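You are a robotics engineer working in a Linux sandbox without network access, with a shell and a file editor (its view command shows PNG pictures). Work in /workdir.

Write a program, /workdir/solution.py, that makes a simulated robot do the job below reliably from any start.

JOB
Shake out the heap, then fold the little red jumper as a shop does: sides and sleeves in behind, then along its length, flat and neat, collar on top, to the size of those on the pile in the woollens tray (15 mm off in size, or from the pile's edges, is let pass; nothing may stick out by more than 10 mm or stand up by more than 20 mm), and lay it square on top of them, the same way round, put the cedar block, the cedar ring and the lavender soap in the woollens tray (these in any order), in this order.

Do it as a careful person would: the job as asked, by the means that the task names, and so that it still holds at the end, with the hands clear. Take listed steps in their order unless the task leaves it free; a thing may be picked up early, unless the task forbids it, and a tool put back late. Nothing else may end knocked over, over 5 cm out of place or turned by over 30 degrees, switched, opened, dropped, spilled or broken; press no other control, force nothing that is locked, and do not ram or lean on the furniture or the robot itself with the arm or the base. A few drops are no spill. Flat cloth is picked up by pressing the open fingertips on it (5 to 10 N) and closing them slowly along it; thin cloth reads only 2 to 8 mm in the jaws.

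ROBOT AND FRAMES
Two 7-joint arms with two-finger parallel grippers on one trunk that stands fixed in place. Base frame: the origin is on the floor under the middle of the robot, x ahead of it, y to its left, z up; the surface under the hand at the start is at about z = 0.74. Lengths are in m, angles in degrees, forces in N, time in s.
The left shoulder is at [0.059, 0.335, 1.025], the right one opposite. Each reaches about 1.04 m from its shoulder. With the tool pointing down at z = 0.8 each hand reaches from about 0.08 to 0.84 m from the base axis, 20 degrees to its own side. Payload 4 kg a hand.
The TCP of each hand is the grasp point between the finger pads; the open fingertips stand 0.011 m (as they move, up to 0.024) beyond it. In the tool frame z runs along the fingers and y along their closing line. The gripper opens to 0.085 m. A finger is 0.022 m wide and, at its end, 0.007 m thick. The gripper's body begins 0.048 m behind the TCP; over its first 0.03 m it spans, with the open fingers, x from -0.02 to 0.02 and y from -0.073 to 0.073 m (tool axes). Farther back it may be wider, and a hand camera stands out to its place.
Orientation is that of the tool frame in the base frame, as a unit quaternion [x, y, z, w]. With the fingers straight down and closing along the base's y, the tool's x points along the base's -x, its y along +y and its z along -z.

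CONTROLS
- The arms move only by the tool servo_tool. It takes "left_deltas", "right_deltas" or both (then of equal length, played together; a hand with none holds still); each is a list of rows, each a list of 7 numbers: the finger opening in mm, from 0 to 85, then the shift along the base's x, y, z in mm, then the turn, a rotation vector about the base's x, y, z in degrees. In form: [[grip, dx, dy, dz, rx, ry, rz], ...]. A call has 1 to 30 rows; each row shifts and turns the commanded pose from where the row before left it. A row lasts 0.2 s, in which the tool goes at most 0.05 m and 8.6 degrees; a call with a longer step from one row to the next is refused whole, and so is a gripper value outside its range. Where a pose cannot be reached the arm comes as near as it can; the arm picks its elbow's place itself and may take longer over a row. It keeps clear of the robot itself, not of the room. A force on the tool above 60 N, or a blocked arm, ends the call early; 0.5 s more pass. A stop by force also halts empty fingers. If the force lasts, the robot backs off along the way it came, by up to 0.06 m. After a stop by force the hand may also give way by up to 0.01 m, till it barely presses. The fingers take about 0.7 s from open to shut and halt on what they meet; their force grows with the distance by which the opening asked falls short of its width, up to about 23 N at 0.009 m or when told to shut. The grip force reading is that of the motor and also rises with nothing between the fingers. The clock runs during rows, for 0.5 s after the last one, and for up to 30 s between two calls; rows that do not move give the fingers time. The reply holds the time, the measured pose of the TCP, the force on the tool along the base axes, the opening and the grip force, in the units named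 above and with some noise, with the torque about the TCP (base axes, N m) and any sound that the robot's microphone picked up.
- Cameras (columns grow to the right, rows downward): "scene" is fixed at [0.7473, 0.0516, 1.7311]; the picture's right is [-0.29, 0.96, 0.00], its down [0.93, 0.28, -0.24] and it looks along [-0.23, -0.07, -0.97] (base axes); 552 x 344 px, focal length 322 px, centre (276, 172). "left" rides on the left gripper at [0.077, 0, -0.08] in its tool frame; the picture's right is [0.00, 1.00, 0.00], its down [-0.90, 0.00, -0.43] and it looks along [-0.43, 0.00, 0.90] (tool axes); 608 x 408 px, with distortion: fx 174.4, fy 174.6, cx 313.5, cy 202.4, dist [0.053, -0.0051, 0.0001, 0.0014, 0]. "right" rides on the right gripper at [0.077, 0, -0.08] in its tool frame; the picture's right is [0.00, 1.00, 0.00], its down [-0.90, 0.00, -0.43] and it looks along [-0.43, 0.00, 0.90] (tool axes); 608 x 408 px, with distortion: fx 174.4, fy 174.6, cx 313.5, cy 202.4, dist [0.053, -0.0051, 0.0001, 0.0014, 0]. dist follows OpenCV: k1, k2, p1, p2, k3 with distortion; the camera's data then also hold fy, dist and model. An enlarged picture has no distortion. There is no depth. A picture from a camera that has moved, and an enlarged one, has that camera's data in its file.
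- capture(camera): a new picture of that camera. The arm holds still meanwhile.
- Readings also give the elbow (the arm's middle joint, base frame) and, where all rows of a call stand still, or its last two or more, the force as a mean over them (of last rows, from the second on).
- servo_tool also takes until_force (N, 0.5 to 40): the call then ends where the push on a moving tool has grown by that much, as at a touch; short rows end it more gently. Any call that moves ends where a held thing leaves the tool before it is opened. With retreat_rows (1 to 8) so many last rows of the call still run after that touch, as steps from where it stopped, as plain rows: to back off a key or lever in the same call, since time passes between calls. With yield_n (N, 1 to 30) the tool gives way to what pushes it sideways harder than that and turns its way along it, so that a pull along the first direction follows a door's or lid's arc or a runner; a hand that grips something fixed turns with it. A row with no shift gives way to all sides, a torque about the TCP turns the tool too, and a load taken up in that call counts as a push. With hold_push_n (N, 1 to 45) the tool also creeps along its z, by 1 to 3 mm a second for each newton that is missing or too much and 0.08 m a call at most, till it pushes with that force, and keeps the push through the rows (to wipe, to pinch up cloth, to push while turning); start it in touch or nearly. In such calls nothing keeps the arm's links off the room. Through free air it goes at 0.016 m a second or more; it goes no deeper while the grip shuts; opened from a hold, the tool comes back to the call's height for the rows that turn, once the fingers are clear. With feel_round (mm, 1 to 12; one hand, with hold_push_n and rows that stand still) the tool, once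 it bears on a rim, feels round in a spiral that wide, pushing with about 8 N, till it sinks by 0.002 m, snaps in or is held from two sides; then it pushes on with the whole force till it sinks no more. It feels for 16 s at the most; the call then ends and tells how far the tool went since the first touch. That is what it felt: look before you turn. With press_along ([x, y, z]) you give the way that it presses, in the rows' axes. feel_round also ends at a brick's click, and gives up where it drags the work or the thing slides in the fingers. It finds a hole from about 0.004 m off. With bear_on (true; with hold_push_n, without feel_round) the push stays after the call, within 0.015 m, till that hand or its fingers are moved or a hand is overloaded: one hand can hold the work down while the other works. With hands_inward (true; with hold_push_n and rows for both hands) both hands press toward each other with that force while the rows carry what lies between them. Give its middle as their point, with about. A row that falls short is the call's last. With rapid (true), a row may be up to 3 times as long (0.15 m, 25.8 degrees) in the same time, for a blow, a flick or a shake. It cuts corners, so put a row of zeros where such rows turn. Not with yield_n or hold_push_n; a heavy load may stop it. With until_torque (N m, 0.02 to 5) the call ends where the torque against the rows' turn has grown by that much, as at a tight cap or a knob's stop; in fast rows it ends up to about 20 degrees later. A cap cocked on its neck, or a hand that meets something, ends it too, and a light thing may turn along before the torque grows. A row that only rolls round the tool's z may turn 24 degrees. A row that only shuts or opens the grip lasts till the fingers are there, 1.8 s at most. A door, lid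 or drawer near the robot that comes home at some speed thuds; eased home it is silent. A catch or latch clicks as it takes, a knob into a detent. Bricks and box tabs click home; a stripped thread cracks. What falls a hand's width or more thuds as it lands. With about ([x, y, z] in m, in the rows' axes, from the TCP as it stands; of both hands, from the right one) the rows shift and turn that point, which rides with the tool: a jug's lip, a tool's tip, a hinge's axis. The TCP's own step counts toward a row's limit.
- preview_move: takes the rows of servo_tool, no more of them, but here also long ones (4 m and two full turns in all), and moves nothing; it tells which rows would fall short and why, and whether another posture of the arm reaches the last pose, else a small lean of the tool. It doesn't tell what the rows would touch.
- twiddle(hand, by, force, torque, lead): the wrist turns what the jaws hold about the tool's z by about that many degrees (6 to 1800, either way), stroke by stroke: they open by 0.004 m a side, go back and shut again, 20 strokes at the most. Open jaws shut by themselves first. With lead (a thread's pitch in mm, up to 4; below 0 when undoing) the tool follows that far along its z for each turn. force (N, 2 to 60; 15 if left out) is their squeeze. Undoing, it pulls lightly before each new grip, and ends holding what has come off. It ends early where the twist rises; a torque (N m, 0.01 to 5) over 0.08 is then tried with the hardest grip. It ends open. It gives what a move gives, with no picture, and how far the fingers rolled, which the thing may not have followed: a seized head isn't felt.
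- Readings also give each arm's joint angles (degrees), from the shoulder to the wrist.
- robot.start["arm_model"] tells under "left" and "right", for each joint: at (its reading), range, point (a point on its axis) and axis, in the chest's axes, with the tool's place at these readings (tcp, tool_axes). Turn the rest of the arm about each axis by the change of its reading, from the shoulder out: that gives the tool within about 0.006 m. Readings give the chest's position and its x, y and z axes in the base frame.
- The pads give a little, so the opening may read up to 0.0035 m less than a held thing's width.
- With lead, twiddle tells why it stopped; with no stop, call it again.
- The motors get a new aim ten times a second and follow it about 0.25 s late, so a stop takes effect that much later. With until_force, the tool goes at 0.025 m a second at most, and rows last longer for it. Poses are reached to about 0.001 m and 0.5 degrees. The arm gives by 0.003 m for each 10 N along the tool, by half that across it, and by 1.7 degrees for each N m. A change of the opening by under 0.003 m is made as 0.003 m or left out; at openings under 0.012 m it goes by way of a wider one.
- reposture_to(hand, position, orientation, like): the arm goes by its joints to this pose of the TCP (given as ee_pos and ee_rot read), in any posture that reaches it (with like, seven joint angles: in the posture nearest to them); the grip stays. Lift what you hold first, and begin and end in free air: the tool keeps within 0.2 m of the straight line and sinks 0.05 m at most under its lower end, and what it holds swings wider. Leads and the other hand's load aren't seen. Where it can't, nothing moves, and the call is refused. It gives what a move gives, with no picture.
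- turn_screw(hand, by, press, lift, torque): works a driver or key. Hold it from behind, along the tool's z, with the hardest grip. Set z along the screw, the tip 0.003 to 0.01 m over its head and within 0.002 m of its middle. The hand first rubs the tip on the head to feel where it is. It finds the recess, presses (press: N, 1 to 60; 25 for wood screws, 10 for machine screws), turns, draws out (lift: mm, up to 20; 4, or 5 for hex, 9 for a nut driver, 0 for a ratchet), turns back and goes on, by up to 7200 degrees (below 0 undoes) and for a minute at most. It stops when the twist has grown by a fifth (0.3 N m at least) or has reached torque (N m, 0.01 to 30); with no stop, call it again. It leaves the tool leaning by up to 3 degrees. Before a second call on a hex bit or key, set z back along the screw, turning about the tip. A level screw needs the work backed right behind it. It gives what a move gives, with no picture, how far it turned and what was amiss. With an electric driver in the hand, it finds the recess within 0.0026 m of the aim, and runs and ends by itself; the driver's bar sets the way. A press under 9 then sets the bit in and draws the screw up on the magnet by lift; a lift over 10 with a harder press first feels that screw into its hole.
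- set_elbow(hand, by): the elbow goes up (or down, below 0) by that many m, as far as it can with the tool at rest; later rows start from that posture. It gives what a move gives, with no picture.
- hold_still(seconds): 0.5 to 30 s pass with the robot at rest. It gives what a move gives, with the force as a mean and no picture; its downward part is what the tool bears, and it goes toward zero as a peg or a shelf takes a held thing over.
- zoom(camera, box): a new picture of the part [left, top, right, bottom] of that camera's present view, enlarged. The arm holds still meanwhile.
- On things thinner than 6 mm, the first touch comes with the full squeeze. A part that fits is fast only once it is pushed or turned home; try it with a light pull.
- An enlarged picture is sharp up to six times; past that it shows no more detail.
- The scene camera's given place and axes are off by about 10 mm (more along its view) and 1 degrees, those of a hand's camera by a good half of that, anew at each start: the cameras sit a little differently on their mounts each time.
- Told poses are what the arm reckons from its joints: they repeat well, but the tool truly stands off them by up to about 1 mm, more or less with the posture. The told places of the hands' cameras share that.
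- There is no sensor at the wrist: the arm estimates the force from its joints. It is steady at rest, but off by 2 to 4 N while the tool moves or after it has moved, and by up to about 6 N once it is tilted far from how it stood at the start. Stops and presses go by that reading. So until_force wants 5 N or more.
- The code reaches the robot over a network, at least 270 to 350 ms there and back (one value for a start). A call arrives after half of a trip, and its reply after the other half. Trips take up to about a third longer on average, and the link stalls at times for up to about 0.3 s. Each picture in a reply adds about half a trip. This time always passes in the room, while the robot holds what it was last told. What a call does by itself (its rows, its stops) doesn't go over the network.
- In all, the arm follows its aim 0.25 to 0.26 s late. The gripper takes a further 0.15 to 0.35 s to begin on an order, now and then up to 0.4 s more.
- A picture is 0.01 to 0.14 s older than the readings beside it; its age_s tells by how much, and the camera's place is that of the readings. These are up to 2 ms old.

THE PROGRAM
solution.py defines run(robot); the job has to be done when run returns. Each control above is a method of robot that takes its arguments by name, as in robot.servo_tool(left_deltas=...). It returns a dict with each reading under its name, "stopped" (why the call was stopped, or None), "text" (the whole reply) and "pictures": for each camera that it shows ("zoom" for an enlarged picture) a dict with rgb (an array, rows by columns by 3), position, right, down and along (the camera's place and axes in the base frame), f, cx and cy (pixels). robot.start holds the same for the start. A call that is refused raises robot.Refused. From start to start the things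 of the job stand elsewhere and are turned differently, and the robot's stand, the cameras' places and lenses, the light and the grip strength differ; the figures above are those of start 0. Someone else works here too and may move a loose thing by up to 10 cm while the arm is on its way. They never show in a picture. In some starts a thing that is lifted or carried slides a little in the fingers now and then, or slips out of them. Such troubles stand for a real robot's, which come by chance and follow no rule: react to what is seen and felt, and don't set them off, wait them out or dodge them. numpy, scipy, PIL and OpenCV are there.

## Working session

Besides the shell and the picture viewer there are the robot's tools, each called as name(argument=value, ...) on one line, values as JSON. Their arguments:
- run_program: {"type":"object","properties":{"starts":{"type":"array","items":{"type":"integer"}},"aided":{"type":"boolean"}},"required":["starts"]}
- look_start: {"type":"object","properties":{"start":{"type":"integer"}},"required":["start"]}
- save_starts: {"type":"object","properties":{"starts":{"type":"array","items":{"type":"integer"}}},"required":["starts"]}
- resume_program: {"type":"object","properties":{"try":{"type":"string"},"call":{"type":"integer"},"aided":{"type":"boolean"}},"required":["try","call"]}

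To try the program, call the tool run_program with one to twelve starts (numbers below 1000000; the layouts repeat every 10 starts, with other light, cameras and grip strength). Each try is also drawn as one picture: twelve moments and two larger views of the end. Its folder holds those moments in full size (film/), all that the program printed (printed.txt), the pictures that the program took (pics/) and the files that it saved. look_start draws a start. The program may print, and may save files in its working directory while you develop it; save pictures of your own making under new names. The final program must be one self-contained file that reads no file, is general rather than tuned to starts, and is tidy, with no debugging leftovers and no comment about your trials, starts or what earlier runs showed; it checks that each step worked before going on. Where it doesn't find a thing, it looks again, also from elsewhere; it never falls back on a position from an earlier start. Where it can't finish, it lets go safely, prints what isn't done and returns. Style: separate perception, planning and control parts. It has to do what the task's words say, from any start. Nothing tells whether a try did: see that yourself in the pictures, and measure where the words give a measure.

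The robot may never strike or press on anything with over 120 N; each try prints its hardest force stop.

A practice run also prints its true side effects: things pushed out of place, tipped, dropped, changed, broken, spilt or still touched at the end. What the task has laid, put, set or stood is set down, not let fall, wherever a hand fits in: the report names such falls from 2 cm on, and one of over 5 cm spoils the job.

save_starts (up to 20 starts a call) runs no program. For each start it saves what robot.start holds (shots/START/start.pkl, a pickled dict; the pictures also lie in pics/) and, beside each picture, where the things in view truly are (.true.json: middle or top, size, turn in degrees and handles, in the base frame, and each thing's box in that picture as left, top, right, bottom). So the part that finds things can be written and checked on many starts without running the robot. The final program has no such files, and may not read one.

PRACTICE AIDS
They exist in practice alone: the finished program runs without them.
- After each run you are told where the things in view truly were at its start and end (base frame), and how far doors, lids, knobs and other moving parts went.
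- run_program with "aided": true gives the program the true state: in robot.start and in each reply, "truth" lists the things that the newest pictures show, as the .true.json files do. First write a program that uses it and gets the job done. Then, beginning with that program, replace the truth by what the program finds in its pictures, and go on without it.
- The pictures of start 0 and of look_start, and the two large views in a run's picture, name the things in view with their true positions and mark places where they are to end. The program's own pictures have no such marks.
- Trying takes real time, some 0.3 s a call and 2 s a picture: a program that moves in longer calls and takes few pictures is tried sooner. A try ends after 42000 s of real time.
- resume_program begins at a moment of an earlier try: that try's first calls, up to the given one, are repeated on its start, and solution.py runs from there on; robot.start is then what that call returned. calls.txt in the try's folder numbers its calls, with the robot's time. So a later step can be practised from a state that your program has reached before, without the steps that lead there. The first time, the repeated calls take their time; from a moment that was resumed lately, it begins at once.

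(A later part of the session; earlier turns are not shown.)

```bash
cd /workdir/dev; cat src/50_control.py; cat mock.py
```

```text
# ----------------------------------------------------------------- control

class Arms:
    """Plays steps as servo rows, keeps the commanded poses and takes pictures."""

    POSTURE = {"left": [-5, 35, -50, 88, 15, 65, 10], "right": [-68, 18, -78, 92, 18, 76, -12]}
    LIFT = 0.0

    def __init__(self, robot):
        self.robot = robot
        self.reply = robot.start
        self.settled = set()
        self.mount = {hand: np.zeros(6) for hand in HANDS}
        self.aim = {hand: Aim(*self.measured(hand), min(85.0, round(self.width(hand)))) for hand in HANDS}

    def measured(self, hand):
        return np.array(self.reply[hand + "_ee_pos"]), Rotation.from_quat(self.reply[hand + "_ee_rot"])

    def width(self, hand):
        return 1000 * self.reply[hand + "_width"]

    def holds(self, hand):
        return self.aim[hand].grip == 0 and self.width(hand) > 0.7

    def tips(self, hand):
        aim = self.aim[hand]
        return aim.pos + tip_reach(aim.grip) * aim.rot.apply(UP)

    def look(self, camera):
        return View(self.robot.capture(camera=camera)["pictures"][camera], self.mount[camera])

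    def look_closer(self, camera, view, points):
        """An enlarged picture of the points; `view` is that camera's present view."""
        reply = self.robot.zoom(camera=camera, box=view.box(points))
        return View(reply["pictures"]["zoom"], self.mount[camera])

    def reposture(self, hand, aim):
        """Takes a free hand to a pose in its working posture, from which servo moves let it drift."""
        pos, rot = self.measured(hand)
        if hand in self.settled and norm(pos - aim.pos) < 0.005 and (rot * aim.rot.inv()).magnitude() < 0.02:
            return
        try:
            self.reply = self.robot.reposture_to(hand=hand, position=aim.pos.tolist(),
                                                 orientation=aim.rot.as_quat().tolist(), like=self.POSTURE[hand])
            self.aim[hand] = Aim(*self.measured(hand), self.aim[hand].grip)
        except self.robot.Refused:
            self.go(Step({hand: aim}, BRISK))
        self.settled.add(hand)

    def move(self, *steps, touching=False, **options):
        """Plays the steps. Returns None if all went through, else why they ended."""
        hands = [hand for hand in HANDS if any(hand in step.aims for step in steps)]
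        track = [{hand: self.aim[hand] for hand in hands}]
        for step in steps:
            track += self._divide(track[-1], step)
        first = 1
        while first < len(track):
            count = self._call_length(track[first - 1:])
            ended = self._play(track[first:first + count], touching or first + count < len(track), options)
            if ended:
                return ended
            first += count
        return None

    def go(self, *steps, **options):
        """Plays steps that have to go through."""
        ended = self.move(*steps, **options)
        if ended:
            raise Setback(f"a move ended early: {ended}")

    def pinch(self, pinches, *before):
        """Pinches cloth with one hand or both; returns the hands that came up empty."""
        steps = pinch_steps(pinches)
        self.go(*before, Step(raised(steps[0].aims, 0.05, max(p.opening for p in pinches.values())), 0.1), steps[0])
        lift = [pause(pinches, 1), Step(raised(steps[-1].aims, self.LIFT), rows=2)] if self.LIFT else []
        if self.move(*steps[1:], *lift, touching=True):
            self.move(pause(pinches, 1, 0), pause(pinches, 1), touching=True)
        return [hand for hand in pinches if not self.holds(hand)]

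    @staticmethod
    def _stride(a, b):
        return b.pos - a.pos, (b.rot * a.rot.inv()).as_rotvec(degrees=True)

    @staticmethod
    def _call_length(track):
        """How many rows the next call gets: all that are left, else up to the last halt that fits in."""
        if len(track) <= 31:
            return len(track) - 1
        halts = [row for row in range(8, 31)
                 if all(norm(aim.pos - track[row - 1][hand].pos) < 1e-6 for hand, aim in track[row].items())]
        return halts[-1] if halts else 30

    def _divide(self, start, step):
        """The poses of a step, row by row."""
        turn_limit = 8.4 if step.speed <= EASY else 22.0
        count = step.rows
        while True:
            poses = [{} for _ in range(count)]
            worst = 0.0
            for hand, first in start.items():
                given = {k: v for k, v in vars(step.aims.get(hand, Aim())).items() if v is not None}
                goal = replace(first, **given)
                goal.rot = within_reach(hand, goal.pos, goal.rot)
                shift, turn = self._stride(first, goal)
                if abs(yaw(hand, goal) - yaw(hand, first)) > 180 and norm(turn) > 90:
                    turn *= 1 - 360 / norm(turn)
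                last = first
                for row, pose in enumerate(poses, 1):
                    part = row / count
                    pos = first.pos + part * shift
                    rot = within_reach(hand, pos, Rotation.from_rotvec(part * turn, degrees=True) * first.rot)
                    pose[hand] = Aim(pos, rot, first.grip + part * (goal.grip - first.grip))
                    moved, turned = self._stride(last, pose[hand])
                    worst = max(worst, norm(moved) / step.speed, norm(turned) / turn_limit)
                    last = pose[hand]
            if worst <= 1 or count >= 120:
                return poses
            count = min(120, max(count + 1, int(np.ceil(count * worst))))

    def _play(self, poses, touching, options):
        rows = {}
        for hand in poses[0]:
            aims = [self.aim[hand]] + [pose[hand] for pose in poses]
            strides = [self._stride(a, b) for a, b in zip(aims, aims[1:])]
            rows[hand + "_deltas"] = [[float(np.clip(aim.grip, 0, 85)), *(1000 * shift).tolist(), *turn.tolist()]
                                      for aim, (shift, turn) in zip(aims[1:], strides)]
            if any(norm(shift) > 0.0499 or norm(turn) > 8.55 for shift, turn in strides):
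                options = dict(options, rapid=True)
        self.reply = self.robot.servo_tool(**rows, **options)
        self.settled -= set(poses[0])
        ended = self.reply["stopped"]
        for hand, aim in poses[-1].items():
            miss, twist = map(norm, self._stride(aim, Aim(*self.measured(hand))))
            if miss > 0.014 or twist > 5:
                ended = ended or "fell short"
        for hand, aim in poses[-1].items():
            pos, rot = self.measured(hand)
            if ended:
                self.aim[hand] = Aim(pos, rot, aim.grip)
            else:
                self.aim[hand] = aim if touching or norm(aim.pos - pos) < 0.0025 else replace(aim, pos=pos)
        return ended
import sys,os,pickle,numpy as np,cv2,importlib.util
sys.path.insert(0,'/workdir/dev')
from kin import Kin
from scipy.spatial.transform import Rotation as Rot
class Mock:
    class Refused(Exception): pass
    def __init__(s,n=0):
        s.start=pickle.load(open(f'/workdir/shots/{n}/start.pkl','rb'))
        s.K={h:Kin(s.start['arm_model'][h]) for h in('left','right')}; s.q={h:s.K[h].at.copy() for h in s.K}; s.g={h:85 for h in s.K}; s.t=0; s.awake=0
    def pose(s,h): x,R,_,_=s.K[h].fk(s.q[h]); return x,Rot.from_matrix(R)
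    def out(s,**k):
        o={'stopped':None,'text':'','time_s':round(s.t,1),'pictures':{}}
        for h in s.K:
            p,r=s.pose(h); o.update({h+'_ee_pos':p.round(4).tolist(),h+'_ee_rot':r.as_quat().tolist(),h+'_width':max(s.g[h]+(10 if 12<s.g[h]<39 else 0),5)/1000,h+'_wrist_force':[0,0,0],h+'_joint angles':np.degrees(s.q[h]).round().tolist()})
        o.update(k); return o
    def reposture_to(s,hand,position,orientation,like=None):
        q=L=np.radians(like)
        for _ in range(8): q,e=s.K[hand].ik(np.array(position),Rot.from_quat(orientation),q+0.3*(L-q))
        s.q[hand]=q; assert e<2e-3,e; s.t+=3; return s.out()
    def hold_still(s,seconds): s.t+=seconds; return s.out()
    def servo_tool(s,rapid=False,**kw):
        held=min(s.g.values())==0
        for h in s.K:
            rows=kw.get(h+'_deltas')
            if not rows: continue
            assert len(rows)<=30; p,r=s.pose(h); n=len(rows)
            for w in rows:
                k=3 if rapid else 1
                assert np.linalg.norm(w[1:4])<=50*k and np.linalg.norm(w[4:])<=8.6*k and 0<=w[0]<=85,w
                p=p+np.array(w[1:4])/1000; r=Rot.from_rotvec(w[4:],degrees=True)*r; s.g[h]=w[0]
                s.q[h],e=s.K[h].ik(p,r,s.q[h])
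                if e>3e-3: print('unreach',h,p.round(3),round(e,3),np.degrees(s.q[h]).round())
        s.t+=0.85+0.2*n
        if held or min(s.g.values())==0: s.awake+=0.85+0.2*n
        return s.out()
    def cam(s,c):
        cam=dict(s.start['pictures'][c])
        if c!='scene':
            p,r=s.pose(c); cam.update(position=p+r.apply([.077,0,-.08]),right=r.apply([0,1,0]),down=r.apply([-.903,0,-.43]),along=r.apply([-.43,0,.903]))
        cam['rgb']=np.full_like(cam['rgb'],150); return cam
    def truth(s): return [{'name':'little red jumper','own_corners':[],'neck':0,'lies_open':1,'top_z':.75}]
    def capture(s,camera): s.t+=.5; return s.out(pictures={camera:s.cam(camera)},truth=s.truth())
    def zoom(s,camera,box): s.t+=.5; return s.out(pictures={'zoom':s.cam('scene')},truth=s.truth())
if __name__=='__main__':
    os.chdir('/tmp'); sp=importlib.util.spec_from_file_location('sol','/workdir/solution.py'); sol=importlib.util.module_from_spec(sp); sys.modules['sol']=sol; sp.loader.exec_module(sol)
    sol.find_tray=lambda v:sol.Box(sol.Frame(np.array([.42,.05]),2),np.array([.27,.29]))
    sol.find_pile=lambda v,t:sol.Box(sol.Frame(np.array([.44,.02]),2),np.array([.171,.176]))
    TH={'cedar block':([.666,.179],30),'cedar ring':([.747,-.148],0),'lavender soap':([.717,-.227],100)}
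    sol.find_things=lambda v,**k:[sol.Thing(n,np.array(xy),a,v.project(sol.above(xy,.0095))[0],v) for n,(xy,a) in TH.items()]
    sol.calibrate=lambda s:{}
    pk,sd=sol.Job.pick,sol.Job.set_down
    def pick(s,h,t): s.cur=t.name; return pk(s,h,t)
    def set_down(s,p,f): TH[s.cur]=(p.xy,65); return sd(s,p,f)
    sol.Job.pick,sol.Job.set_down=pick,set_down
    m=Mock(int(sys.argv[1]) if len(sys.argv)>1 else 0); sol.run(m); print('awake',m.awake,'t',m.t)
    if len(sys.argv)<3: print(open('log.txt').read())
```

```bash
cd /workdir/dev; cat src/60_job.py
```

```text
# --------------------------------------------------------------------- job

class Job:
    """The steps of the job, each checked by a look or by the fingers."""

    WORK = np.array([0.48, -0.40])
    HALF_WIDTH = 0.088

    def __init__(self, robot):
        self.arms = Arms(robot)
        self.tray = self.pile = None

    # --- getting ready

    def get_ready(self):
        """Brings the arms into their working posture and finds how their cameras sit."""
        arms = self.arms
        views = [(hand, View(arms.reply["pictures"][hand])) for hand in HANDS]
        for hand in ("right", "left"):
            arms.reposture(hand, Aim(np.array([0.44, 0.33 * SIDE[hand], 1.08]), tool(0)))
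        for hand in HANDS:
            side = SIDE[hand]
            for pos, rot in (([0.58, 0.08 * side, 1.12], tool(0, 10)), ([0.62, 0.10 * side, 1.0], tool(-90 * side, 15)),
                             ([0.62, 0.05 * side, 0.93], tool(0, 15)), ([0.60, 0.0, 0.98], tool(90 * side, 15, 0))):
                arms.go(Step({hand: Aim(np.array(pos), rot)}, BRISK))
                views.append((hand, arms.look(hand)))
            arms.go(Step({hand: Aim(np.array([0.42, 0.38 * side, 1.1]), tool(0))}, BRISK))
        arms.mount.update(calibrate([(hand, thing) for hand, view in views for thing in find_things(view)]))

    def measure_pile(self):
        arms = self.arms
        for x, y in ((0.37, 0.02), (0.37, -0.03), (0.40, 0.07), (0.33, 0.0)):
            arms.go(Step({"left": Aim(np.array([x, y, 1.12]), tool(0), 85)}, BRISK))
            view = arms.look("left")
            self.tray = find_tray(view)
            self.pile = self.tray and find_pile(view, self.tray)
            if self.pile:
                return
        raise Setback("the pile in the tray wasn't found")

    # --- looking and holding

    def clear(self, hand):
        """Takes a hand out of the other one's way."""
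        self.arms.reposture(hand, REST if hand == "left" else lookout(self.WORK))

    def see_cloth(self, around=WORK, closer=True):
        """The jumper from above."""
        arms = self.arms
        if norm(arms.aim["left"].pos - REST.pos) > 0.01:
            arms.go(Step({"left": REST}, FAST))
        self.clear("left")
        for xy in (around, self.WORK - [0, 0.3]):
            arms.reposture("right", lookout(xy))
            cloth = Cloth(arms.look("right"))
            if cloth.area > 0.008:
                margin = [above(xy + shift, 0) for xy in cloth.outline()[::5] for shift in (-0.025, 0.025)]
                return Cloth(arms.look_closer("right", cloth.view, margin)) if closer else cloth
        raise Setback("the jumper isn't in view")

    def take(self, pinches):
        """Pinches till every hand holds cloth, each time wider, deeper and farther in."""
        before = []
        for _ in range(3):
            empty = self.arms.pinch(pinches, *before)
            if not empty:
                return
            before = let_go({hand: self.arms.aim[hand] for hand in empty}, 40)
            pinches = {hand: replace(p, xy=p.xy + 0.007 * heading(p.inward), floor=p.floor - 0.001,
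                                     opening=min(80, p.opening + 14)) for hand, p in pinches.items() if hand in empty}
        raise Setback("the fingers don't get hold of the cloth")

    def take_both(self, pinches):
        """Pinches with both hands; returns how they hold the cloth, their middle and the azimuth of their line."""
        self.take(pinches)
        left, right = (self.arms.tips(hand)[:2] for hand in HANDS)
        line = azimuth(left - right) % 360
        twist = [wrap(camera_side(self.arms.aim[hand].rot) - line - 90 - 90 * SIDE[hand]) for hand in HANDS]
        return Hold(norm(left - right), np.array(twist)), (left + right) / 2, line

    # --- shaking out

    def grab_heap(self):
        arms = self.arms
        for height in (0.022, 0.008, -0.002):
            xy = self.see_cloth(closer=False).thickest()
            rot = pinch_tool("right", xy, -60)
            arms.go(Step(single("right", xy, 0.16, rot, 85), FAST), Step(single("right", xy, 0.085, rot), EASY))
            arms.move(Step(single("right", xy, height, rot), 0.03))
            arms.move(pause(["right"], 1, 0))
            if arms.holds("right"):
                return
            arms.go(*let_go({"right": arms.aim["right"]}, 85))
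        raise Setback("the fingers don't get hold of the heap")

    def draw_out(self, height, shakes):
        """Hangs the jumper from where it is held, and then from its far end, till it lies from cuff to cuff."""
        arms = self.arms
        for _ in range(5):
            arms.move(*draw_path(arms.aim["right"], height, shakes))
            cloth = self.see_cloth([LANE, -0.5])
            near, far = (strand_end(cloth.points, heading(90 * side)) for side in (1, -1))
            print('strand', near, far, norm(near.xy - far.xy))
            if norm(near.xy - far.xy) > 0.61:
                return near, far
            self.take({"right": end_pinch("right", far, -90)})
            height, shakes = 0.76, 1
        raise Setback("the cuffs weren't found")

    def find_the_hem(self):
        """Spreads the jumper by its cuffs till its hem shows; returns the hem's frame and width."""
        arms = self.arms
        self.grab_heap()
        height, shakes = 0.55, 2
        for _ in range(3):
            near, far = self.draw_out(height, shakes)
            hold = self.take_both({"left": end_pinch("left", near, -90, 15), "right": end_pinch("right", far, 90)})[0]
            arms.go(*cuff_path(Hold(np.clip(hold.span + 0.02, 0.64, 0.73), 0 * hold.twist), dict(arms.aim)))
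            cloth = self.see_cloth([LANE, -0.5])
            hem = find_hem(cloth, 0)
            print('hem', hem)
            if hem:
                return hem
            self.take({"right": end_pinch("right", strand_end(cloth.points, heading(-90)), -90)})
            height, shakes = 0.76, 2
        raise Setback("the hem doesn't show")

    def move_by_hem(self, path, hem, line, collarward):
        """Takes the hem by its corners and lays the jumper anew; returns the new look of it and its hem."""
        frame, width = hem
        corners = frame.world(np.outer([1, -1], [width / 2 - 0.016, 0]))
        hold, _, line = self.take_both(corner_pinches(corners, frame.angle + 180, line, 40, 10))
        self.arms.go(*path(replace(hold, span=HEM_WIDTH - 0.032), frame, line))
        cloth = self.see_cloth()
        hem = find_hem(cloth, collarward)
        print('hem', hem)
        if not hem:
            raise Setback("the hem doesn't show")
        return cloth, hem

    def lay_face_down(self, hem, tries=3):
        """Lays the jumper flat on its front, the collar toward the robot; returns its look and its frame."""
        line = 90
        for left in range(tries + 1, -1, -1):
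            cloth, hem = self.move_by_hem(self.hem_path, hem, line, 180)
            frame, flaw = fit_body(cloth, hem[0])
            front = seam_scores(cloth.view, frame)
            sleeves = [find_cuff(cloth, frame, side)[1] for side in (1, -1)]
            print('body', frame, flaw, front, sleeves)
            line, tries = 90, tries - 1
            if front[0] > 0.013 and left:
                hem, line, tries = self.move_by_hem(turn_path, hem, 90, -100)[1], 170, tries + 1
            elif tries <= 0 or flaw < 0.026 and min(sleeves) > 0.14:
                return cloth, frame
        raise Setback("the jumper doesn't come to lie flat")

    hem_path = staticmethod(hem_path)

    # --- the small things

    def see_things(self, hand, around, height=1.08):
        arms = self.arms
        self.clear(OTHER[hand])
        rot = tool(outward(hand, around), 15)
        arms.go(Step(single(hand, around - 0.04 * heading(outward(hand, around)), height - TABLE, rot, 85), BRISK))
        return find_things(arms.look(hand))

    def pick(self, hand, thing):
        """Picks a small thing up; returns the grasp and the others in view, or None if that didn't work."""
        arms = self.arms
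        for _ in range(3):
            things = self.see_things(hand, thing.xy, 0.93)
            found = [t for t in things if t.name == thing.name]
            if not found:
                return None
            if norm(found[0].xy - thing.xy) < 0.04:
                break
            thing = found[0]
        grasp = plan_grasp(hand, found[0], [t for t in things if t.name != thing.name])
        if not grasp:
            return None
        arms.go(Step(grasp.at(0.08, grasp.width + 20), BRISK), Step(grasp.at(0.03)))
        if not arms.move(Step(grasp.at(0), 0.01), until_force=9):
            arms.move(pause([hand], 1, grasp.width - 12))
            if self.grips(grasp) and not arms.move(Step(grasp.at(CARRY_HEIGHT), 0.015)) and self.grips(grasp):
                return grasp
        arms.go(pause([hand], 1, grasp.width + 20), Step(grasp.at(0.11)))
        return None

    def grips(self, grasp):
        return abs(self.arms.width(grasp.hand) - grasp.width) < 6

    def set_down(self, place, floor, *by_way_of):
        """Carries the held thing low to its place and sets it down; tells whether it stayed in the hand."""
        arms = self.arms
        back = replace(place, xy=place.xy - 0.015 * heading(place.camera))
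        way = [replace(place, xy=xy) for xy in by_way_of] + [back]
        held = not arms.move(*[Step(p.at(CARRY_HEIGHT), 0.04) for p in way], Step(place.at(0.028), SLOW))
        if held and self.grips(place):
            arms.move(Step(place.at(floor - 0.001), 0.006), until_force=6)
            held = self.grips(place)
            arms.go(pause([place.hand], 1, place.width + 14), Step(place.at(0.03), SLOW), Step(back.at(0.06), 0.03))
        arms.go(Step(raised({place.hand: arms.aim[place.hand]}, 0.1)))
        return held

    def park(self, thing, things):
        """The right hand moves a thing to where it is out of the way and the left one can reach it."""
        grasp = self.pick("right", thing)
        if grasp:
            self.set_down(plan_parking(grasp, thing, [t for t in things if t is not thing], self.tray), 0.0)

    def make_room(self):
        for _ in range(4):
            things = self.see_things("right", np.array([0.66, -0.08]))
            in_the_way = [thing for thing in things if thing.xy[1] < -0.17]
            if not in_the_way:
                return
            self.park(in_the_way[0], things)

    def put_things(self):
        """Puts the small things in the tray; returns the names of those that it couldn't."""
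        names = list(THING_SIZE)
        left = list(names)
        for attempt in range(12):
            things = self.see_things("left", np.array([[0.66, 0.0], [0.6, -0.15], [0.68, 0.15]][attempt % 3]))
            things = [t for t in things if np.abs(self.tray.frame.local(t.xy) / self.tray.size).max() > 0.5]
            print('things', [(t.name, t.xy, t.angle) for t in things])
            for thing in things[attempt % max(len(things), 1):][:1]:
                if not plan_grasp("left", thing, []):
                    self.park(thing, things)
                    continue
                grasp = self.pick("left", thing)
                if not grasp:
                    continue
                berth, entry = plan_berth(grasp, self.tray, self.pile, names.index(thing.name))
                if self.set_down(berth, TRAY_FLOOR, entry):
                    left = [name for name in left if name != thing.name]
            if not left:
                break
        return left
```

```bash
cd /workdir/dev; cat e6.py; cat dry.py; cat devwrap.py; cat var.py
```

```text
def variant(robot):
    return VAR.get(round(robot.start['pictures']['scene']['f'],1),0)%12
class Exp(Job):
    def flip(s,F,side,v,e,line,opening=32,last=0.012):
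        p=edge_pinch(F.world([side*e,v]),F.angle+90*side,opening)
        print('flip',side,v,e,line)
        s.take({'right':p})
        s.arms.go(*flip_path(p,F.world([side*(2*line-e+0.012),v]),last))
    def hem_flip(s,cloth,F,side,line):
        e=cloth.side(F,side,[0.035])[0]
        if e>line+0.008: s.flip(F,side,0.035,min(e,0.14),line)
    def spread(s,cloth,F,side,hinge,last):
        end,d=find_cuff(cloth,F,side); print('cuff',side,end,d,hinge)
        p=end_pinch('right',end,0 if hinge or side>0 else 170)
        s.take({'right':p})
        return spread_path(F,side,p.xy,(camera_side(p.rot),100 if side>0 and not hinge else F.angle+115*side),last,0.15 if hinge else 0.05)
    def carry(s,F,side,start,h,before=()):
        there,home=sleeve_path(F,side,start,h,np.array([s.across,s.v_far]),s.rise,np.array([0.0,0.085]))
        s.arms.go(*before,*there)
        s.peek(F)
        s.arms.go(*home)
    def peek(s,F):
        s.robot.zoom(camera='scene',box=s.scene.box([above(F.world(p),0) for p in((.25,-.03),(-.25,-.03),(.25,.4),(-.25,.4))]))
    def tidy(s,F,rounds):
        W=s.HALF_WIDTH
        for i in range(rounds+1):
            cloth=s.see_cloth(); F=fit_strip(cloth,F,W,0.31)
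            vs=np.arange(0.015,0.33,0.01); E=np.array([cloth.side(F,side,vs) for side in (1,-1)])
            print('strip',F); print(np.round(1000*E).astype(int))
            j,n=np.unravel_index(np.argmax(ndimage.uniform_filter1d(E,3,axis=1)),E.shape)
            if E[j,n]<W+0.011 or i==rounds: return cloth,F
            s.flip(F,1-2*j,np.clip(vs[n],0.025,0.31),E[j,n],W-0.004,40,0.018)
    def fold(s,cloth,F,k):
        W=s.HALF_WIDTH; hinge=k%2==1; hem_first=(k//2)%2==0
        s.across=(0.15,0.17,0.19)[k%3]; s.v_far=(0.16,0.13)[(k//3)%2]; s.rise=(0.225,0.25)[(k//6)%2]
        print('fold variant',hinge,hem_first,s.across,s.v_far,s.rise)
        st=s.spread(cloth,F,1,hinge,0.02); s.arms.go(*st,*let_go(st[-1].aims,60))
        cloth=s.see_cloth()
        if hem_first:
            s.hem_flip(cloth,F,-1,W); cloth=s.see_cloth()
        st=s.spread(cloth,F,-1,hinge,0.085); s.arms.go(*st); s.robot.zoom(camera='scene',box=s.scene.box([above(F.world(p),0) for p in((.42,-.03),(-.42,-.03),(.42,.4),(-.42,.4))]))
        print('   spread truth',s.robot.truth['little red jumper']['lies_open'])
        s.carry(F,-1,s.arms.tips('right')[:2],0.085); cloth=s.see_cloth()
        s.hem_flip(cloth,F,1 if hem_first else -1,W); cloth=s.see_cloth()
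        end,d=find_cuff(cloth,F,1); print('cuff',end,d)
        p=end_pinch('right',end,-65); s.take({'right':p})
        s.carry(F,1,p.xy,0.0)
        if not hem_first:
            cloth=s.see_cloth(); s.hem_flip(cloth,F,1,W)
        return s.tidy(F,3)
    def finish(s,cloth,F,k):
        a=s.arms; W=s.HALF_WIDTH; V1=k%4==3; us=np.array([-1,1])*(W-0.021)
        lo,hi=cloth.ends(F,0.18,us); top=cloth.ends(F,0.18,[-.02,0,.02])[1].mean(); print('ends',lo,hi,top)
        if V1:
            hold,mid,line=s.take_both(corner_pinches(F.world(np.c_[us,hi]),F.angle,90,44,24))
            a.go(*fold_path(hold,mid,F.world([0,0.018]),line))
        else:
            hold,mid,line=s.take_both(corner_pinches(F.world(np.c_[us,lo]),F.angle+180,90,40,24))
            a.go(*fold_path(hold,mid,F.world([0,min(top-0.017,hi.mean()-0.008)]),line))
        cloth=s.see_cloth(); v0=0.09 if V1 else 0.27
        vs=v0+np.arange(-0.07,0.071,0.02); E=np.array([cloth.side(F,side,vs) for side in (1,-1)]); print(np.round(1000*E).astype(int))
        c=np.median(E[0]-E[1])/2; us=us+c
        lo,hi=cloth.ends(F,v0,us); L=np.ptp(np.median(cloth.ends(F,v0,np.linspace(-.06,.06,9)+c),axis=1)); print('packet',lo,hi,L)
        roll=(0,10)[(k//4)%2]
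        hold,mid,line=s.take_both(corner_pinches(F.world(np.c_[us,lo if V1 else hi]),F.angle+180*V1,90,(56,66,48)[k%3],24,roll,-0.002))
        way=heading(F.angle+(0 if V1 else 180))
        up,down=pile_path(hold,[(mid+0.03*way,0.07),(mid+0.09*way,0.15),(mid+0.13*way,0.26)],line,s.pile.frame,0.18,0.016,1 if V1 else -1)
        a.go(*up); G=s.pile.frame
        s.robot.zoom(camera='scene',box=s.scene.box([above(G.world(p),z) for p in((.15,.15),(-.15,-.2),(.15,-.2),(-.15,.15)) for z in (0,.25)]))
        a.go(*down)
        a.go(Step({'right':Aim(np.array([0.44,-0.35,1.05]),tool(0))},FAST))
        s.inspect()
        if k%2==0:
            # pat
            for uv in ((0.05,0.04),(-0.05,0.04),(0,-0.05)):
                xy=G.world(uv); r=tool(G.angle)
                a.go(Step(single('left',xy,0.125,r,60),BRISK)); a.move(Step(single('left',xy,0.075,r),0.025)); a.go(Step(single('left',xy,0.13,r),EASY))
            s.inspect()
    def inspect(s):
        a=s.arms; G=s.pile.frame
        a.go(Step({'left':Aim(np.r_[G.world([0.0,-0.07]),1.1],tool(G.angle),85)},BRISK))
        v=a.look('left'); a.look_closer('left',v,[above(p,0.04) for p in s.tray.corners()])
        print('final',s.robot.truth['little red jumper'],s.robot.truth['folded jumper'])
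        a.go(Step({'left':Aim(np.r_[G.world([0.13,0.0]),0.92],tool(-90,50),85)},BRISK)); v=a.look('left'); a.look_closer('left',v,[above(p,z) for p in s.pile.corners(0.015) for z in (0.02,0.11)])
def run(robot):
    job=Exp(robot); job.robot=robot; a=job.arms; k=variant(robot); print('variant',k)
    job.scene=View(robot.start['pictures']['scene'])
    a.LIFT=(0,0.012)[(k//2+k)%2]
    low=(0.40,0.36,0.44)[(k//4)%3]; job.hem_path=lambda h,f,l:hem_path(h,f,l,low); print('low',low,'lift',a.LIFT)
    job.get_ready(); job.measure_pile(); print(job.pile,job.tray,a.mount)
    job.make_room()
    try:
        cloth,F=job.lay_face_down(job.find_the_hem(),2)
        cloth,F=job.fold(cloth,F,k)
        job.finish(cloth,F,k)
    except Setback as e:
        print('SETBACK',_tb.format_exc()); a.move(*let_go(dict(a.aim),60))
    print('left over',job.put_things())
# ---- dry run: synthetic cloth pictures, hands kept above the real heap
import inspect as _ins
_rng=np.random.default_rng(0); _n={}
def _body(r,l):
    """outline with sleeves: 't' trailing, 'n' natural, 'f' folded"""
    def half(m):
        if m=='f': return np.array([[0,0],[.09,0],[.09,.1],[.11,.22],[.09,.28],[.088,.338],[.061,.352],[.047,.369],[0,.356]])
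        sl={'t':[[.20,.25],[.19,.42],[.15,.42],[.15,.33]],'n':[[.37,.13],[.39,.17]]}[m]
        return np.vstack([[[0,0]],HALF_BODY[:4],sl,HALF_BODY[4:]])
    return np.vstack([half(r),half(l)[::-1]*[-1,1]])
def _see(s,around=Job.WORK,closer=True):
    a=s.arms; fr=_ins.stack()[1]; who=fr.function; i=_n[who]=_n.get(who,-1)+1; R=lambda m:_rng.uniform(-m,m)
    if norm(a.aim["left"].pos - REST.pos) > 0.01: a.go(Step({"left": REST}, FAST))
    s.clear('left'); a.reposture('right',lookout(around))
    p,r=a.measured('right'); cam=dict(a.robot.start['pictures']['right']); cam.update(position=p+r.apply([.077,0,-.08]),right=r.apply([0,1,0]),down=r.apply([-.903,0,-.43]),along=r.apply([-.43,0,.903]))
    far=Frame(np.array([.685+R(.005),-.40+R(.005)]),180+R(2))
    if who=='grab_heap': P=np.array([.46,-.32])+0.08*heading(np.arange(0,360,30)).T
    elif who=='draw_out':
        e=(-.66+R(.1),-.9)[min(i,1)]; x=.46+R(.06); P=np.array([[.44,-.18],[.48,-.18],[.52,-.5],[x+.02,e],[x-.02,e],[.4,-.5]])
    elif who=='find_the_hem':
        TH=np.array([[0,0],[.1285,0],[.14,.1],[.25,.18],[.38,.18],[.38,.21],[0,.206]]); P=Frame(np.array([.34+R(.03),-.52+R(.04)]),R(20)).world(np.vstack([TH,TH[::-1]*[-1,1]]))
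    elif who=='move_by_hem':
        P=(far if fr.frame.f_locals['collarward']==180 else Frame(np.array([.42,-.208]),-100+R(4))).world(_body('t','t'))
    elif who=='fold': P=far.world(_body('n','t'))
    elif who=='tidy': P=far.world(_body('f','f')*[[1,1],[.85,1]][min(i,1)])
    elif who=='finish': P=far.world(np.array([[1,0],[1,1],[-1,1],[-1,0]])*[.088,.18]+[0,0 if fr.frame.f_locals['V1'] else .185])
    im=np.full_like(cam['rgb'],150); v=View(cam); P=np.vstack([np.linspace(a_,b,10) for a_,b in zip(P,np.roll(P,-1,0))])
    cv2.fillPoly(im,[np.clip(v.project([above(x,.004) for x in P]),-3000,3000).round().astype(np.int32)],(120,40,20))
    cam['rgb']=im; print('see',who,i); return Cloth(View(cam))
def seam_scores(view,frame):
    _n['seam']=_n.get('seam',0)+1; return [0.03 if _n['seam']==1 else 0,0]
Exp.see_cloth=_see; Exp.peek=lambda s,F:None; Exp.inspect=lambda s:None
Arms.holds=lambda s,h:True
_tips_at=tips_at
def _high(xy,height,rot,opening=0): return _tips_at(xy,max(height,DRY),rot,opening)
DRY=0.115
_fth=Exp.find_the_hem; _pt=Exp.put_things
def _fth2(s):
    global tips_at,_rng; _rng=np.random.default_rng(variant(s.robot)); tips_at=_high; return _fth(s)
def _pt2(s):
    global tips_at; tips_at=_tips_at; r=_pt(s)
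    a=s.arms; a.go(Step({'left':Aim(np.r_[s.tray.frame.world([0.06,-0.07]),1.05],tool(0),85)},BRISK)); v=a.look('left'); a.look_closer('left',v,[above(p,0.02) for p in s.tray.corners(0.01)])
    return r
Exp.find_the_hem=_fth2; Exp.put_things=_pt2

# ---- development wrapper
import time as _time, builtins as _b, traceback as _tb
_LOG=open('log.txt','w')
np.set_printoptions(precision=3, suppress=True, linewidth=200)
def print(*a,**k): _b.print(*a,file=_LOG,flush=True)
class _Proxy:
    def __init__(s,r): s._r=r; s.start=r.start; s.Refused=r.Refused; s.n=0; s.truth={}; s._t(r.start); s.t0=_time.time()
    def _t(s,o):
        T=o.get('truth')
        if T:
            for t in (T['things'] if isinstance(T,dict) else T):
                if t['name'] not in s.truth or 'folded' not in t['name'] or t['centre'][2]>0.77: s.truth[t['name']]=t
    def __getattr__(s,name):
        def f(**kw):
            t=_time.time(); o=getattr(s._r,name)(**kw); s.n+=1; s._t(o)
            if name in('capture','zoom'):
                j=s.truth.get('little red jumper') if o.get('truth') else None
                print(f"[{s.n}] {name} {kw['camera']}", *( ['T',str(j['own_corners']).replace(' ',''),j['neck'],j['lies_open'],j['top_z']] if j and name=='capture' else []))
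            elif name=='preview_move': print(f"[{s.n}] preview",o['text'])
            else:
                n=len(kw.get('left_deltas') or kw.get('right_deltas') or [])
                hs=[h for h in HANDS if h+'_deltas' in kw or kw.get('hand')==h] or HANDS
                print(f"[{s.n}] {name[:5]} n{n}{'r' if kw.get('rapid') else ''} {_time.time()-t:.0f}s t={o['time_s']}",*[f"{h[0].upper()}{np.round(o[h+'_ee_pos'],3).tolist()} w{1000*o[h+'_width']:.1f} F{o[h+'_wrist_force']} q{np.round(o[h+'_joint angles']).astype(int).tolist()}".replace(', ',',') for h in hs])
                extra=[l for l in o['text'].split('\n') if l and not l.startswith(('time_s','left_','right_','chest','right joints allow','left joints allow','truth'))]
                if extra: print('     text:',' | '.join(extra)[:300])
            return o
        return f
_run=run
_play0=Arms._play
def _play1(s,poses,touching,options):
    e=_play0(s,poses,touching,options)
    if e=='fell short': print('     SHORT',{h:(a.pos,round(norm(s._stride(a,Aim(*s.measured(h)))[1]),1)) for h,a in poses[-1].items()})
    return e
Arms._play=_play1
def run(robot):
    p=_Proxy(robot)
    try: _run(p)
    except Exception: print(_tb.format_exc()); _b.print('EXC',_tb.format_exc().strip().split('\n')[-1])
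    print('real',round(_time.time()-p.t0))

VAR={322.0: 0, 391.9: 1, 301.6: 2, 297.3: 3, 387.3: 4, 308.5: 5, 295.2: 6, 401.3: 7, 342.0: 8, 303.6: 9, 415.2: 10, 457.0: 11, 384.5: 12, 288.3: 13, 472.6: 18, 327.2: 15, 398.6: 16, 269.2: 17, 441.4: 19}
```

```bash
cd /workdir/dev; cat src/10_camera.py src/20_cloth.py src/40_grasp.py src/17_tray.py
```

```text
# -------------------------------------------------------------- perception

class View:
    """A picture with its camera; `mount` (turn, shift) corrects the camera's told place."""

    def __init__(self, picture, mount=np.zeros(6)):
        self.picture = picture
        self.rgb = picture["rgb"]
        told = np.array([picture["right"], picture["down"], picture["along"]]).T
        self.axes = told @ Rotation.from_rotvec(mount[:3]).as_matrix()
        self.position = picture["position"] + told @ mount[3:]
        self.focal = np.array([picture["f"], picture.get("fy", picture["f"])])
        self.centre = np.array([picture["cx"], picture["cy"]]) - 0.5
        self.dist = np.array(picture.get("dist", np.zeros(5)), float)

    def project(self, points):
        p = (np.atleast_2d(points) - self.position) @ self.axes
        x, y = (p[:, :2] / np.maximum(p[:, 2:], 1e-3)).T
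        k1, k2, p1, p2, k3 = self.dist
        r2 = np.minimum(x * x + y * y, 6.0)
        gain = 1 + r2 * (k1 + r2 * (k2 + r2 * k3))
        bent = np.c_[x * gain + 2 * p1 * x * y + p2 * (r2 + 2 * x * x),
                     y * gain + 2 * p2 * x * y + p1 * (r2 + 2 * y * y)]
        return bent * self.focal + self.centre

    def rays(self, pixels):
        flat = ((np.asarray(pixels, float) - self.centre) / self.focal).reshape(-1, 1, 2)
        xy = cv2.undistortPoints(flat, np.eye(3), self.dist).reshape(-1, 2)
        return np.c_[xy, np.ones(len(xy))] @ self.axes.T

    def on_plane(self, pixels, height):
        rays = self.rays(pixels)
        along = (TABLE + height - self.position[2]) / np.minimum(rays[:, 2:], -1e-3)
        return (self.position + rays * along)[:, :2]

    def box(self, points):
        """The part of the picture that holds these points."""
        pixels = self.project(points)
        size = np.array(self.rgb.shape[1::-1])
        low = np.clip(pixels.min(0), 0, size - 20)
        high = np.clip(pixels.max(0), low + 20, size)
        return [int(v) for v in (*low, *high)]


class Plan:
    """A view redrawn as seen from straight above: rows run along v, columns along u."""

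    def __init__(self, view, frame, u_range, v_range, height, step=0.001):
        self.view, self.frame, self.step, self.height = view, frame, step, height
        self.corner = np.array([u_range[0], v_range[0]])
        grid = np.stack(np.meshgrid(np.arange(*u_range, step), np.arange(*v_range, step)), -1)
        xy = frame.world(grid.reshape(-1, 2))
        pixels = view.project(np.c_[xy, np.full(len(xy), TABLE + height)])
        pixels = pixels.reshape(grid.shape).astype(np.float32)
        self.uv = grid
        self.rgb = cv2.remap(view.rgb.astype(np.float32), pixels, None, cv2.INTER_LINEAR)
        self.seen = np.all((pixels >= 0) & (pixels <= np.array(view.rgb.shape[1::-1]) - 1), axis=-1)

    def world(self, cells):
        """Table points of cells given as (column, row)."""
        return self.frame.world(self.corner + np.asarray(cells, float) * self.step)

    def points(self, mask):
        return self.frame.world(self.uv[mask])

    def sample(self, layer, xy):
        cells = (self.frame.local(xy) - self.corner) / self.step
        return ndimage.map_coordinates(layer.astype(np.float32), [cells[..., 1], cells[..., 0]], order=1)


BASE = Frame(np.zeros(2), 0.0)


def disc(radius):
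    return cv2.getStructuringElement(cv2.MORPH_ELLIPSE, (2 * int(radius) + 1,) * 2)


def opened(mask, radius):
    return cv2.morphologyEx(mask.astype(np.uint8), cv2.MORPH_OPEN, disc(radius)) > 0


def closed(mask, radius):
    return cv2.morphologyEx(mask.astype(np.uint8), cv2.MORPH_CLOSE, disc(radius)) > 0


def grown(mask, radius):
    return cv2.dilate(mask.astype(np.uint8), disc(radius)) > 0


def largest(mask):
    count, labels, stats, _ = cv2.connectedComponentsWithStats(mask.astype(np.uint8))
    return labels == 1 + np.argmax(stats[1:, cv2.CC_STAT_AREA]) if count > 1 else mask


def red_mask(rgb):
    """The red jumper: a strictly red core, with the blurred rim that lies round it."""
    r, g, b = cv2.split(cv2.GaussianBlur(rgb.astype(np.float32), (0, 0), 0.8))
    core = largest(opened(closed((g < 0.56 * r) & (b < 0.5 * r) & (r > 22), 2), 1))
    return core | (grown(core, 2) & (g < 0.66 * r) & (r > 22))



# The jumper lying flat, in a frame at the middle of its hem with v toward the collar.
HEM_WIDTH = 0.257
HALF_BODY = np.array([[0.1285, 0], [0.131, 0.035], [0.149, 0.12], [0.152, 0.206], [0.128, 0.316],
                      [0.061, 0.352], [0.047, 0.369], [0, 0.356]])
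ARMPIT, NECK_BASE, COLLAR_TIP, COLLAR_TOP = HALF_BODY[[3, 5, 6, 7]]
FRONT_SEAM, BACK_SEAM = 0.056, 0.016     # how far the collar's seams dip below the base of the neck


class Cloth:
    """The jumper's outline as seen from above."""

    def __init__(self, view, u_range=(-1.15, 0.05), v_range=(0.15, 0.95), height=0.004, step=0.0015):
        self.view = view
        self.plan = Plan(view, BASE, u_range, v_range, height, step)
        red, _ = tints(self.plan)
        self.mask = largest(opened(closed(self.plan.seen & (red > 0.42) & (self.plan.rgb[..., 0] > 16), 2), 1))
        self.points = self.plan.points(self.mask)
        self.area = len(self.points) * step ** 2

    def covers(self, xy):
        return self.plan.sample(self.mask, xy) > 0.5

    def outline(self):
        lines = cv2.findContours(self.mask.astype(np.uint8), cv2.RETR_EXTERNAL, cv2.CHAIN_APPROX_NONE)[0]
        return self.plan.world(max(lines, key=len)[:, 0])

    def edge(self, start, direction, reach):
        """How far from `start` the cloth ends toward an azimuth (`reach` if it doesn't)."""
        steps = np.arange(0, reach, 0.001)
        bare = ~self.covers(start + steps[:, None] * heading(direction))
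        return steps[np.argmax(bare)] if bare.any() else reach

    def side(self, frame, side, places):
        """How far from the frame's v axis the cloth ends on one side, at each of these places along it."""
        return np.array([self.edge(frame.world([0, v]), frame.angle + 90 * side, 0.3) for v in places])

    def ends(self, frame, start, places):
        """Where along v the cloth ends behind and ahead of `start`, at each of these places across."""
        return np.array([[start + way * self.edge(frame.world([u, start]), frame.angle + 90 - 90 * way, 0.35)
                          for u in places] for way in (-1, 1)])

    def thickest(self):
        depth = cv2.distanceTransform(self.mask.astype(np.uint8), cv2.DIST_L2, 3)
        return self.plan.points(depth > 0.8 * depth.max()).mean(0)

    def corners(self, leg=0.022):
        """The outline's outward corners, each with the direction in which it points."""
        line = self.outline()
        count = int(leg / self.plan.step)
        a, b = np.roll(line, count, 0) - line, np.roll(line, -count, 0) - line
        a, b = (side / (np.linalg.norm(side, axis=1, keepdims=True) + 1e-9) for side in (a, b))
        sharpness = np.sum(a * b, axis=1)
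        peaks = (sharpness > -0.62) & (sharpness == ndimage.maximum_filter1d(sharpness, count, mode="wrap"))
        found = [(line[i], -unit(a[i] + b[i])) for i in np.flatnonzero(peaks)]
        return [(xy, out) for xy, out in found if not self.covers((xy + 0.008 * out)[None])[0]]


@dataclass
class End:
    """The end of a strand of cloth: where to pinch it, the azimuth it points to and its width there."""
    xy: np.ndarray
    angle: float
    width: float


def strand_end(points, direction):
    """The end that lies farthest in a direction."""
    tip = points[np.argmax(points @ direction)]
    points = points[np.linalg.norm(points - tip, axis=1) < 0.11]
    close = np.linalg.norm(points - tip, axis=1) < 0.065
    for _ in range(3):
        behind = (points[close] @ direction).max() - points @ direction
        end, stem = points[close & (behind < 0.035)], points[(behind > 0.04) & (behind < 0.075)]
        if len(stem):
            direction = unit(direction + unit(end.mean(0) - stem.mean(0)))
    frame = Frame(end.mean(0), azimuth(direction))
    uv = frame.local(end)
    return End(frame.world([0, np.percentile(uv[:, 1], 95) - 0.018]), frame.angle, np.ptp(uv[:, 0]))


def find_hem(cloth, collarward):
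    """The frame of the jumper by its hem, and the hem's width; None if no hem shows."""
    best, corners = None, cloth.corners()
    for a, a_out in corners:
        for b, b_out in corners:
            width, frame = norm(a - b), Frame((a + b) / 2, azimuth(a - b) - 90)
            if not 0.2 < width < 0.285 or abs(wrap(frame.angle - collarward)) > 45:
                continue
            across = np.linspace(-0.42, 0.42, 25) * width
            inside = np.mean([cloth.covers(frame.world(np.c_[across, 0 * across + v])) for v in (0.02, 0.04, 0.08)])
            outside = np.mean(cloth.covers(frame.world(np.c_[across, 0 * across - 0.015])))
            square = (a_out @ heading(frame.angle + 135) + b_out @ heading(frame.angle - 135)) / 2
            score = inside - outside + square - 8 * abs(width - HEM_WIDTH)
            if score > (best[0] if best else 1.25):
                best = score, frame, width
    return best and best[1:]


def fit_body(cloth, frame):
    """The frame set true by the body's sides, and how far the outline falls short of a flat body's."""
    places = np.linspace(0.03, 0.18, 16)
    for _ in range(2):
        left, right = (cloth.side(frame, side, places) for side in (1, -1))
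        slope, shift = np.polyfit(places, (left - right) / 2, 1)
        frame = Frame(frame.world([shift, 0]), frame.angle + np.degrees(np.arctan(slope)))
    frame = Frame(frame.world([0, np.median(cloth.ends(frame, 0.1, np.linspace(-0.09, 0.09, 7))[0])]), frame.angle)
    narrow = np.abs(2 * np.interp(places, *HALF_BODY[:4, ::-1].T) - left - right).max()
    short = COLLAR_TOP[1] - cloth.ends(frame, 0.2, [-0.025, 0, 0.025])[1].min()
    return frame, max(narrow, short)


def fit_strip(cloth, frame, half_width, length):
    """The frame of the strip that the jumper fills best once its sides are folded in."""
    places = np.linspace(0.015, length, 24)
    edges = np.array([cloth.side(frame, side, places) for side in (1, -1)])

    def misfit(x):
        out = edges - np.outer([1, -1], x[0] + x[1] * places) - half_width
        return np.r_[np.where(out > 0, 0.003 * np.log1p(np.abs(out) / 0.003), out).ravel(), x[0], 0.1 * x[1]]

    shift, slope = least_squares(misfit, [0.0, 0.0], x_scale=[0.01, 0.05]).x
    frame = Frame(frame.world([shift, 0]), frame.angle + np.degrees(np.arctan(slope)))
    return Frame(frame.world([0, np.median(cloth.ends(frame, 0.1, np.linspace(-0.06, 0.06, 7))[0])]), frame.angle)


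def seam_scores(view, frame):
    """How clearly the front's and the back's collar seam show."""
    plan = Plan(view, frame, (-0.09, 0.09), (0.24, 0.39), 0.005)
    light = np.log(plan.rgb[..., 0] + 4)
    lines = np.clip(cv2.GaussianBlur(light, (0, 0), 4) - cv2.GaussianBlur(light, (0, 0), 1.3), -0.1, 0.1)
    turns = np.radians(np.linspace(-48, 48, 41))
    scores = []
    for dip in (FRONT_SEAM, BACK_SEAM):
        seam = np.c_[NECK_BASE[0] * np.sin(turns), NECK_BASE[1] - dip * np.cos(turns)]
        scores.append(max(np.percentile(plan.sample(lines, frame.world(seam + [u, v])), 30)
                          for u in np.arange(-0.016, 0.017, 0.002) for v in np.arange(-0.018, 0.01, 0.001)))
    return scores


def find_cuff(cloth, frame, side):
    """The far end of the sleeve on one side of the flat body, and how far from its armpit that lies."""
    uv = frame.local(cloth.points) * [side, 1]
    body = np.interp(uv[:, 1], *HALF_BODY[:7, ::-1].T)
    outside = uv[:, 0] > np.maximum(body + 0.008, 0.075)
    if outside.sum() < 100:
        return None, 0.0
    sleeve, armpit = cloth.points[outside], frame.world(ARMPIT * [side, 1])
    end = strand_end(sleeve, unit(sleeve[np.argmax(np.linalg.norm(sleeve - armpit, axis=1))] - armpit))
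    return end, norm(end.xy - armpit)


GRASP_LEAN = 30
CARRY_HEIGHT = 0.04


@dataclass
class Grasp:
    """A grasp of a small thing: the camera's side, which the fingers lean to, and the width between them."""
    hand: str
    xy: np.ndarray
    camera: float
    width: float

    def at(self, height, grip=None):
        """The hand with the thing's foot at that height."""
        rot = tool(self.camera, GRASP_LEAN)
        tips = self.xy + 0.004 * heading(self.camera)
        return {self.hand: Aim(tips_at(tips, height + 0.0025, rot, self.width), rot, grip)}

    def possible(self):
        return reaches(self.hand, self.xy, tool(self.camera, GRASP_LEAN))


def plan_grasp(hand, thing, others):
    """The grasp with most room for the fingers, by the thing's ends if it can; None if it is out of reach."""
    length, width, _ = 1000 * np.array(THING_SIZE[thing.name])
    out = outward(hand, thing.xy)
    sides = [(thing.angle + 90, length), (thing.angle, width)] if length > width else \
        [(out + turn, width) for turn in (0, 30, -30, 60, -60)]
    grasps = [Grasp(hand, thing.xy, out + wrap(camera - out, 180), across) for camera, across in sides]

    def room(grasp):
        fingers = Frame(grasp.xy, grasp.camera).world(np.outer([1, -1], [grasp.width / 2000 + 0.012, 0]))
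        return min([0.045] + [norm(finger - other.xy) for finger in fingers for other in others])

    return max(filter(Grasp.possible, grasps), key=room, default=None)


def plan_parking(grasp, thing, others, tray):
    """A free place beyond the tray for a thing in the right hand, turned so that the left one can take it."""
    camera = -25 if grasp.width > 33 or thing.name == "cedar ring" else 65
    spots = [np.array([tray.corners()[:, 0].max() + ahead, y]) for ahead in (0.06, 0.09, 0.12)
             for y in np.arange(-0.06, 0.17, 0.02)]
    places = [replace(grasp, xy=xy, camera=camera) for xy in spots]
    return max(filter(Grasp.possible, places), key=lambda p: min([0.09] + [norm(p.xy - o.xy) for o in others]))


def plan_berth(grasp, tray, pile, index):
    """A place for a thing in the left hand in the tray's free strip left of the pile, and the way in."""
    beside = tray.frame.local(pile.corners())[:, 0].max() + 0.006
    middle = (beside + tray.size[0] / 2 - TRAY_WALL) / 2
    berth, entry = tray.frame.world([[middle, 0.072 * index - 0.06], [middle + 0.015, tray.size[1] / 2 + 0.05]])
    return replace(grasp, xy=berth, camera=tray.frame.angle - 90), entry


@dataclass
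class Box:
    """A rectangle on the table; its size is given along u and along v of its frame."""
    frame: Frame
    size: np.ndarray

    def corners(self, margin=0.0):
        return self.frame.world(np.array([[1, 1], [1, -1], [-1, -1], [-1, 1]]) * (self.size / 2 + margin))


def fit_box(plan, mask, near=0.0):
    """The rectangle that the mask's sides follow, its v axis within 45 degrees of `near`."""
    outline = max(cv2.findContours(mask.astype(np.uint8), cv2.RETR_EXTERNAL, cv2.CHAIN_APPROX_NONE)[0], key=len)
    points = plan.world(outline[:, 0])
    angle = near + wrap(-cv2.minAreaRect(outline)[2] - near + plan.frame.angle, 90)
    uv = Frame(np.zeros(2), angle).local(points)

    def gaps(x):
        return (np.abs(Frame(x[:2], x[2]).local(points)) - x[3:] / 2).max(1) / 0.001

    fit = least_squares(gaps, [*plan.points(mask).mean(0), angle, *np.ptp(uv, axis=0)],
                        loss="soft_l1", x_scale=[0.01, 0.01, 5, 0.01, 0.01]).x
    return Box(Frame(fit[:2], fit[2]), fit[3:] + plan.step)


TRAY_RIM, TRAY_FLOOR, TRAY_WALL = 0.022, 0.005, 0.006
PILE_TOP, PILE_EDGE = 0.056, 0.04


def wood_mask(plan):
    red, blue = tints(plan)
    return plan.seen & (red > 0.1) & (red < 0.5) & (blue < -0.25)


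def find_tray(view):
    """The tray's rim, or None."""
    plan = Plan(view, BASE, (-0.2, 0.245), (0.245, 0.66), TRAY_RIM)
    wood = largest(opened(closed(wood_mask(plan), 3), 1))
    if wood.sum() * plan.step ** 2 < 0.012:
        return None
    hull = cv2.convexHull(np.argwhere(wood)[:, ::-1].astype(np.int32))
    tray = fit_box(plan, cv2.fillConvexPoly(np.zeros(wood.shape, np.uint8), hull, 1) > 0)
    return tray if np.all((tray.size > 0.24) & (tray.size < 0.32)) else None


def find_pile(view, tray):
    """The top jumper of the pile, or None."""
    plan = Plan(view, tray.frame, (-0.2, 0.2), (-0.2, 0.2), PILE_EDGE)
    rim = view.on_plane(view.project([above(xy, TRAY_RIM) for xy in tray.corners(-0.003)]), PILE_EDGE)
    cells = np.round((plan.frame.local(rim) - plan.corner) / plan.step).astype(np.int32)
    inside = cv2.fillConvexPoly(np.zeros(plan.seen.shape, np.uint8), cells, 1) > 0
    red, _ = tints(plan)
    green = plan.rgb[..., 1]
    middle = np.linalg.norm(plan.uv, axis=-1) < 0.04
    knit = inside & (red < 0.6 * np.median(red[middle]) + 0.4 * np.percentile(red[inside], 75))
    knit &= green > 0.45 * np.median(green[middle])
    knit = largest(opened(ndimage.binary_fill_holes(closed(opened(knit, 2), 4)), 8))
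    if not knit.any():
        return None
    pile = fit_box(plan, knit)
    return pile if np.all((pile.size > 0.15) & (pile.size < 0.22)) else None
```

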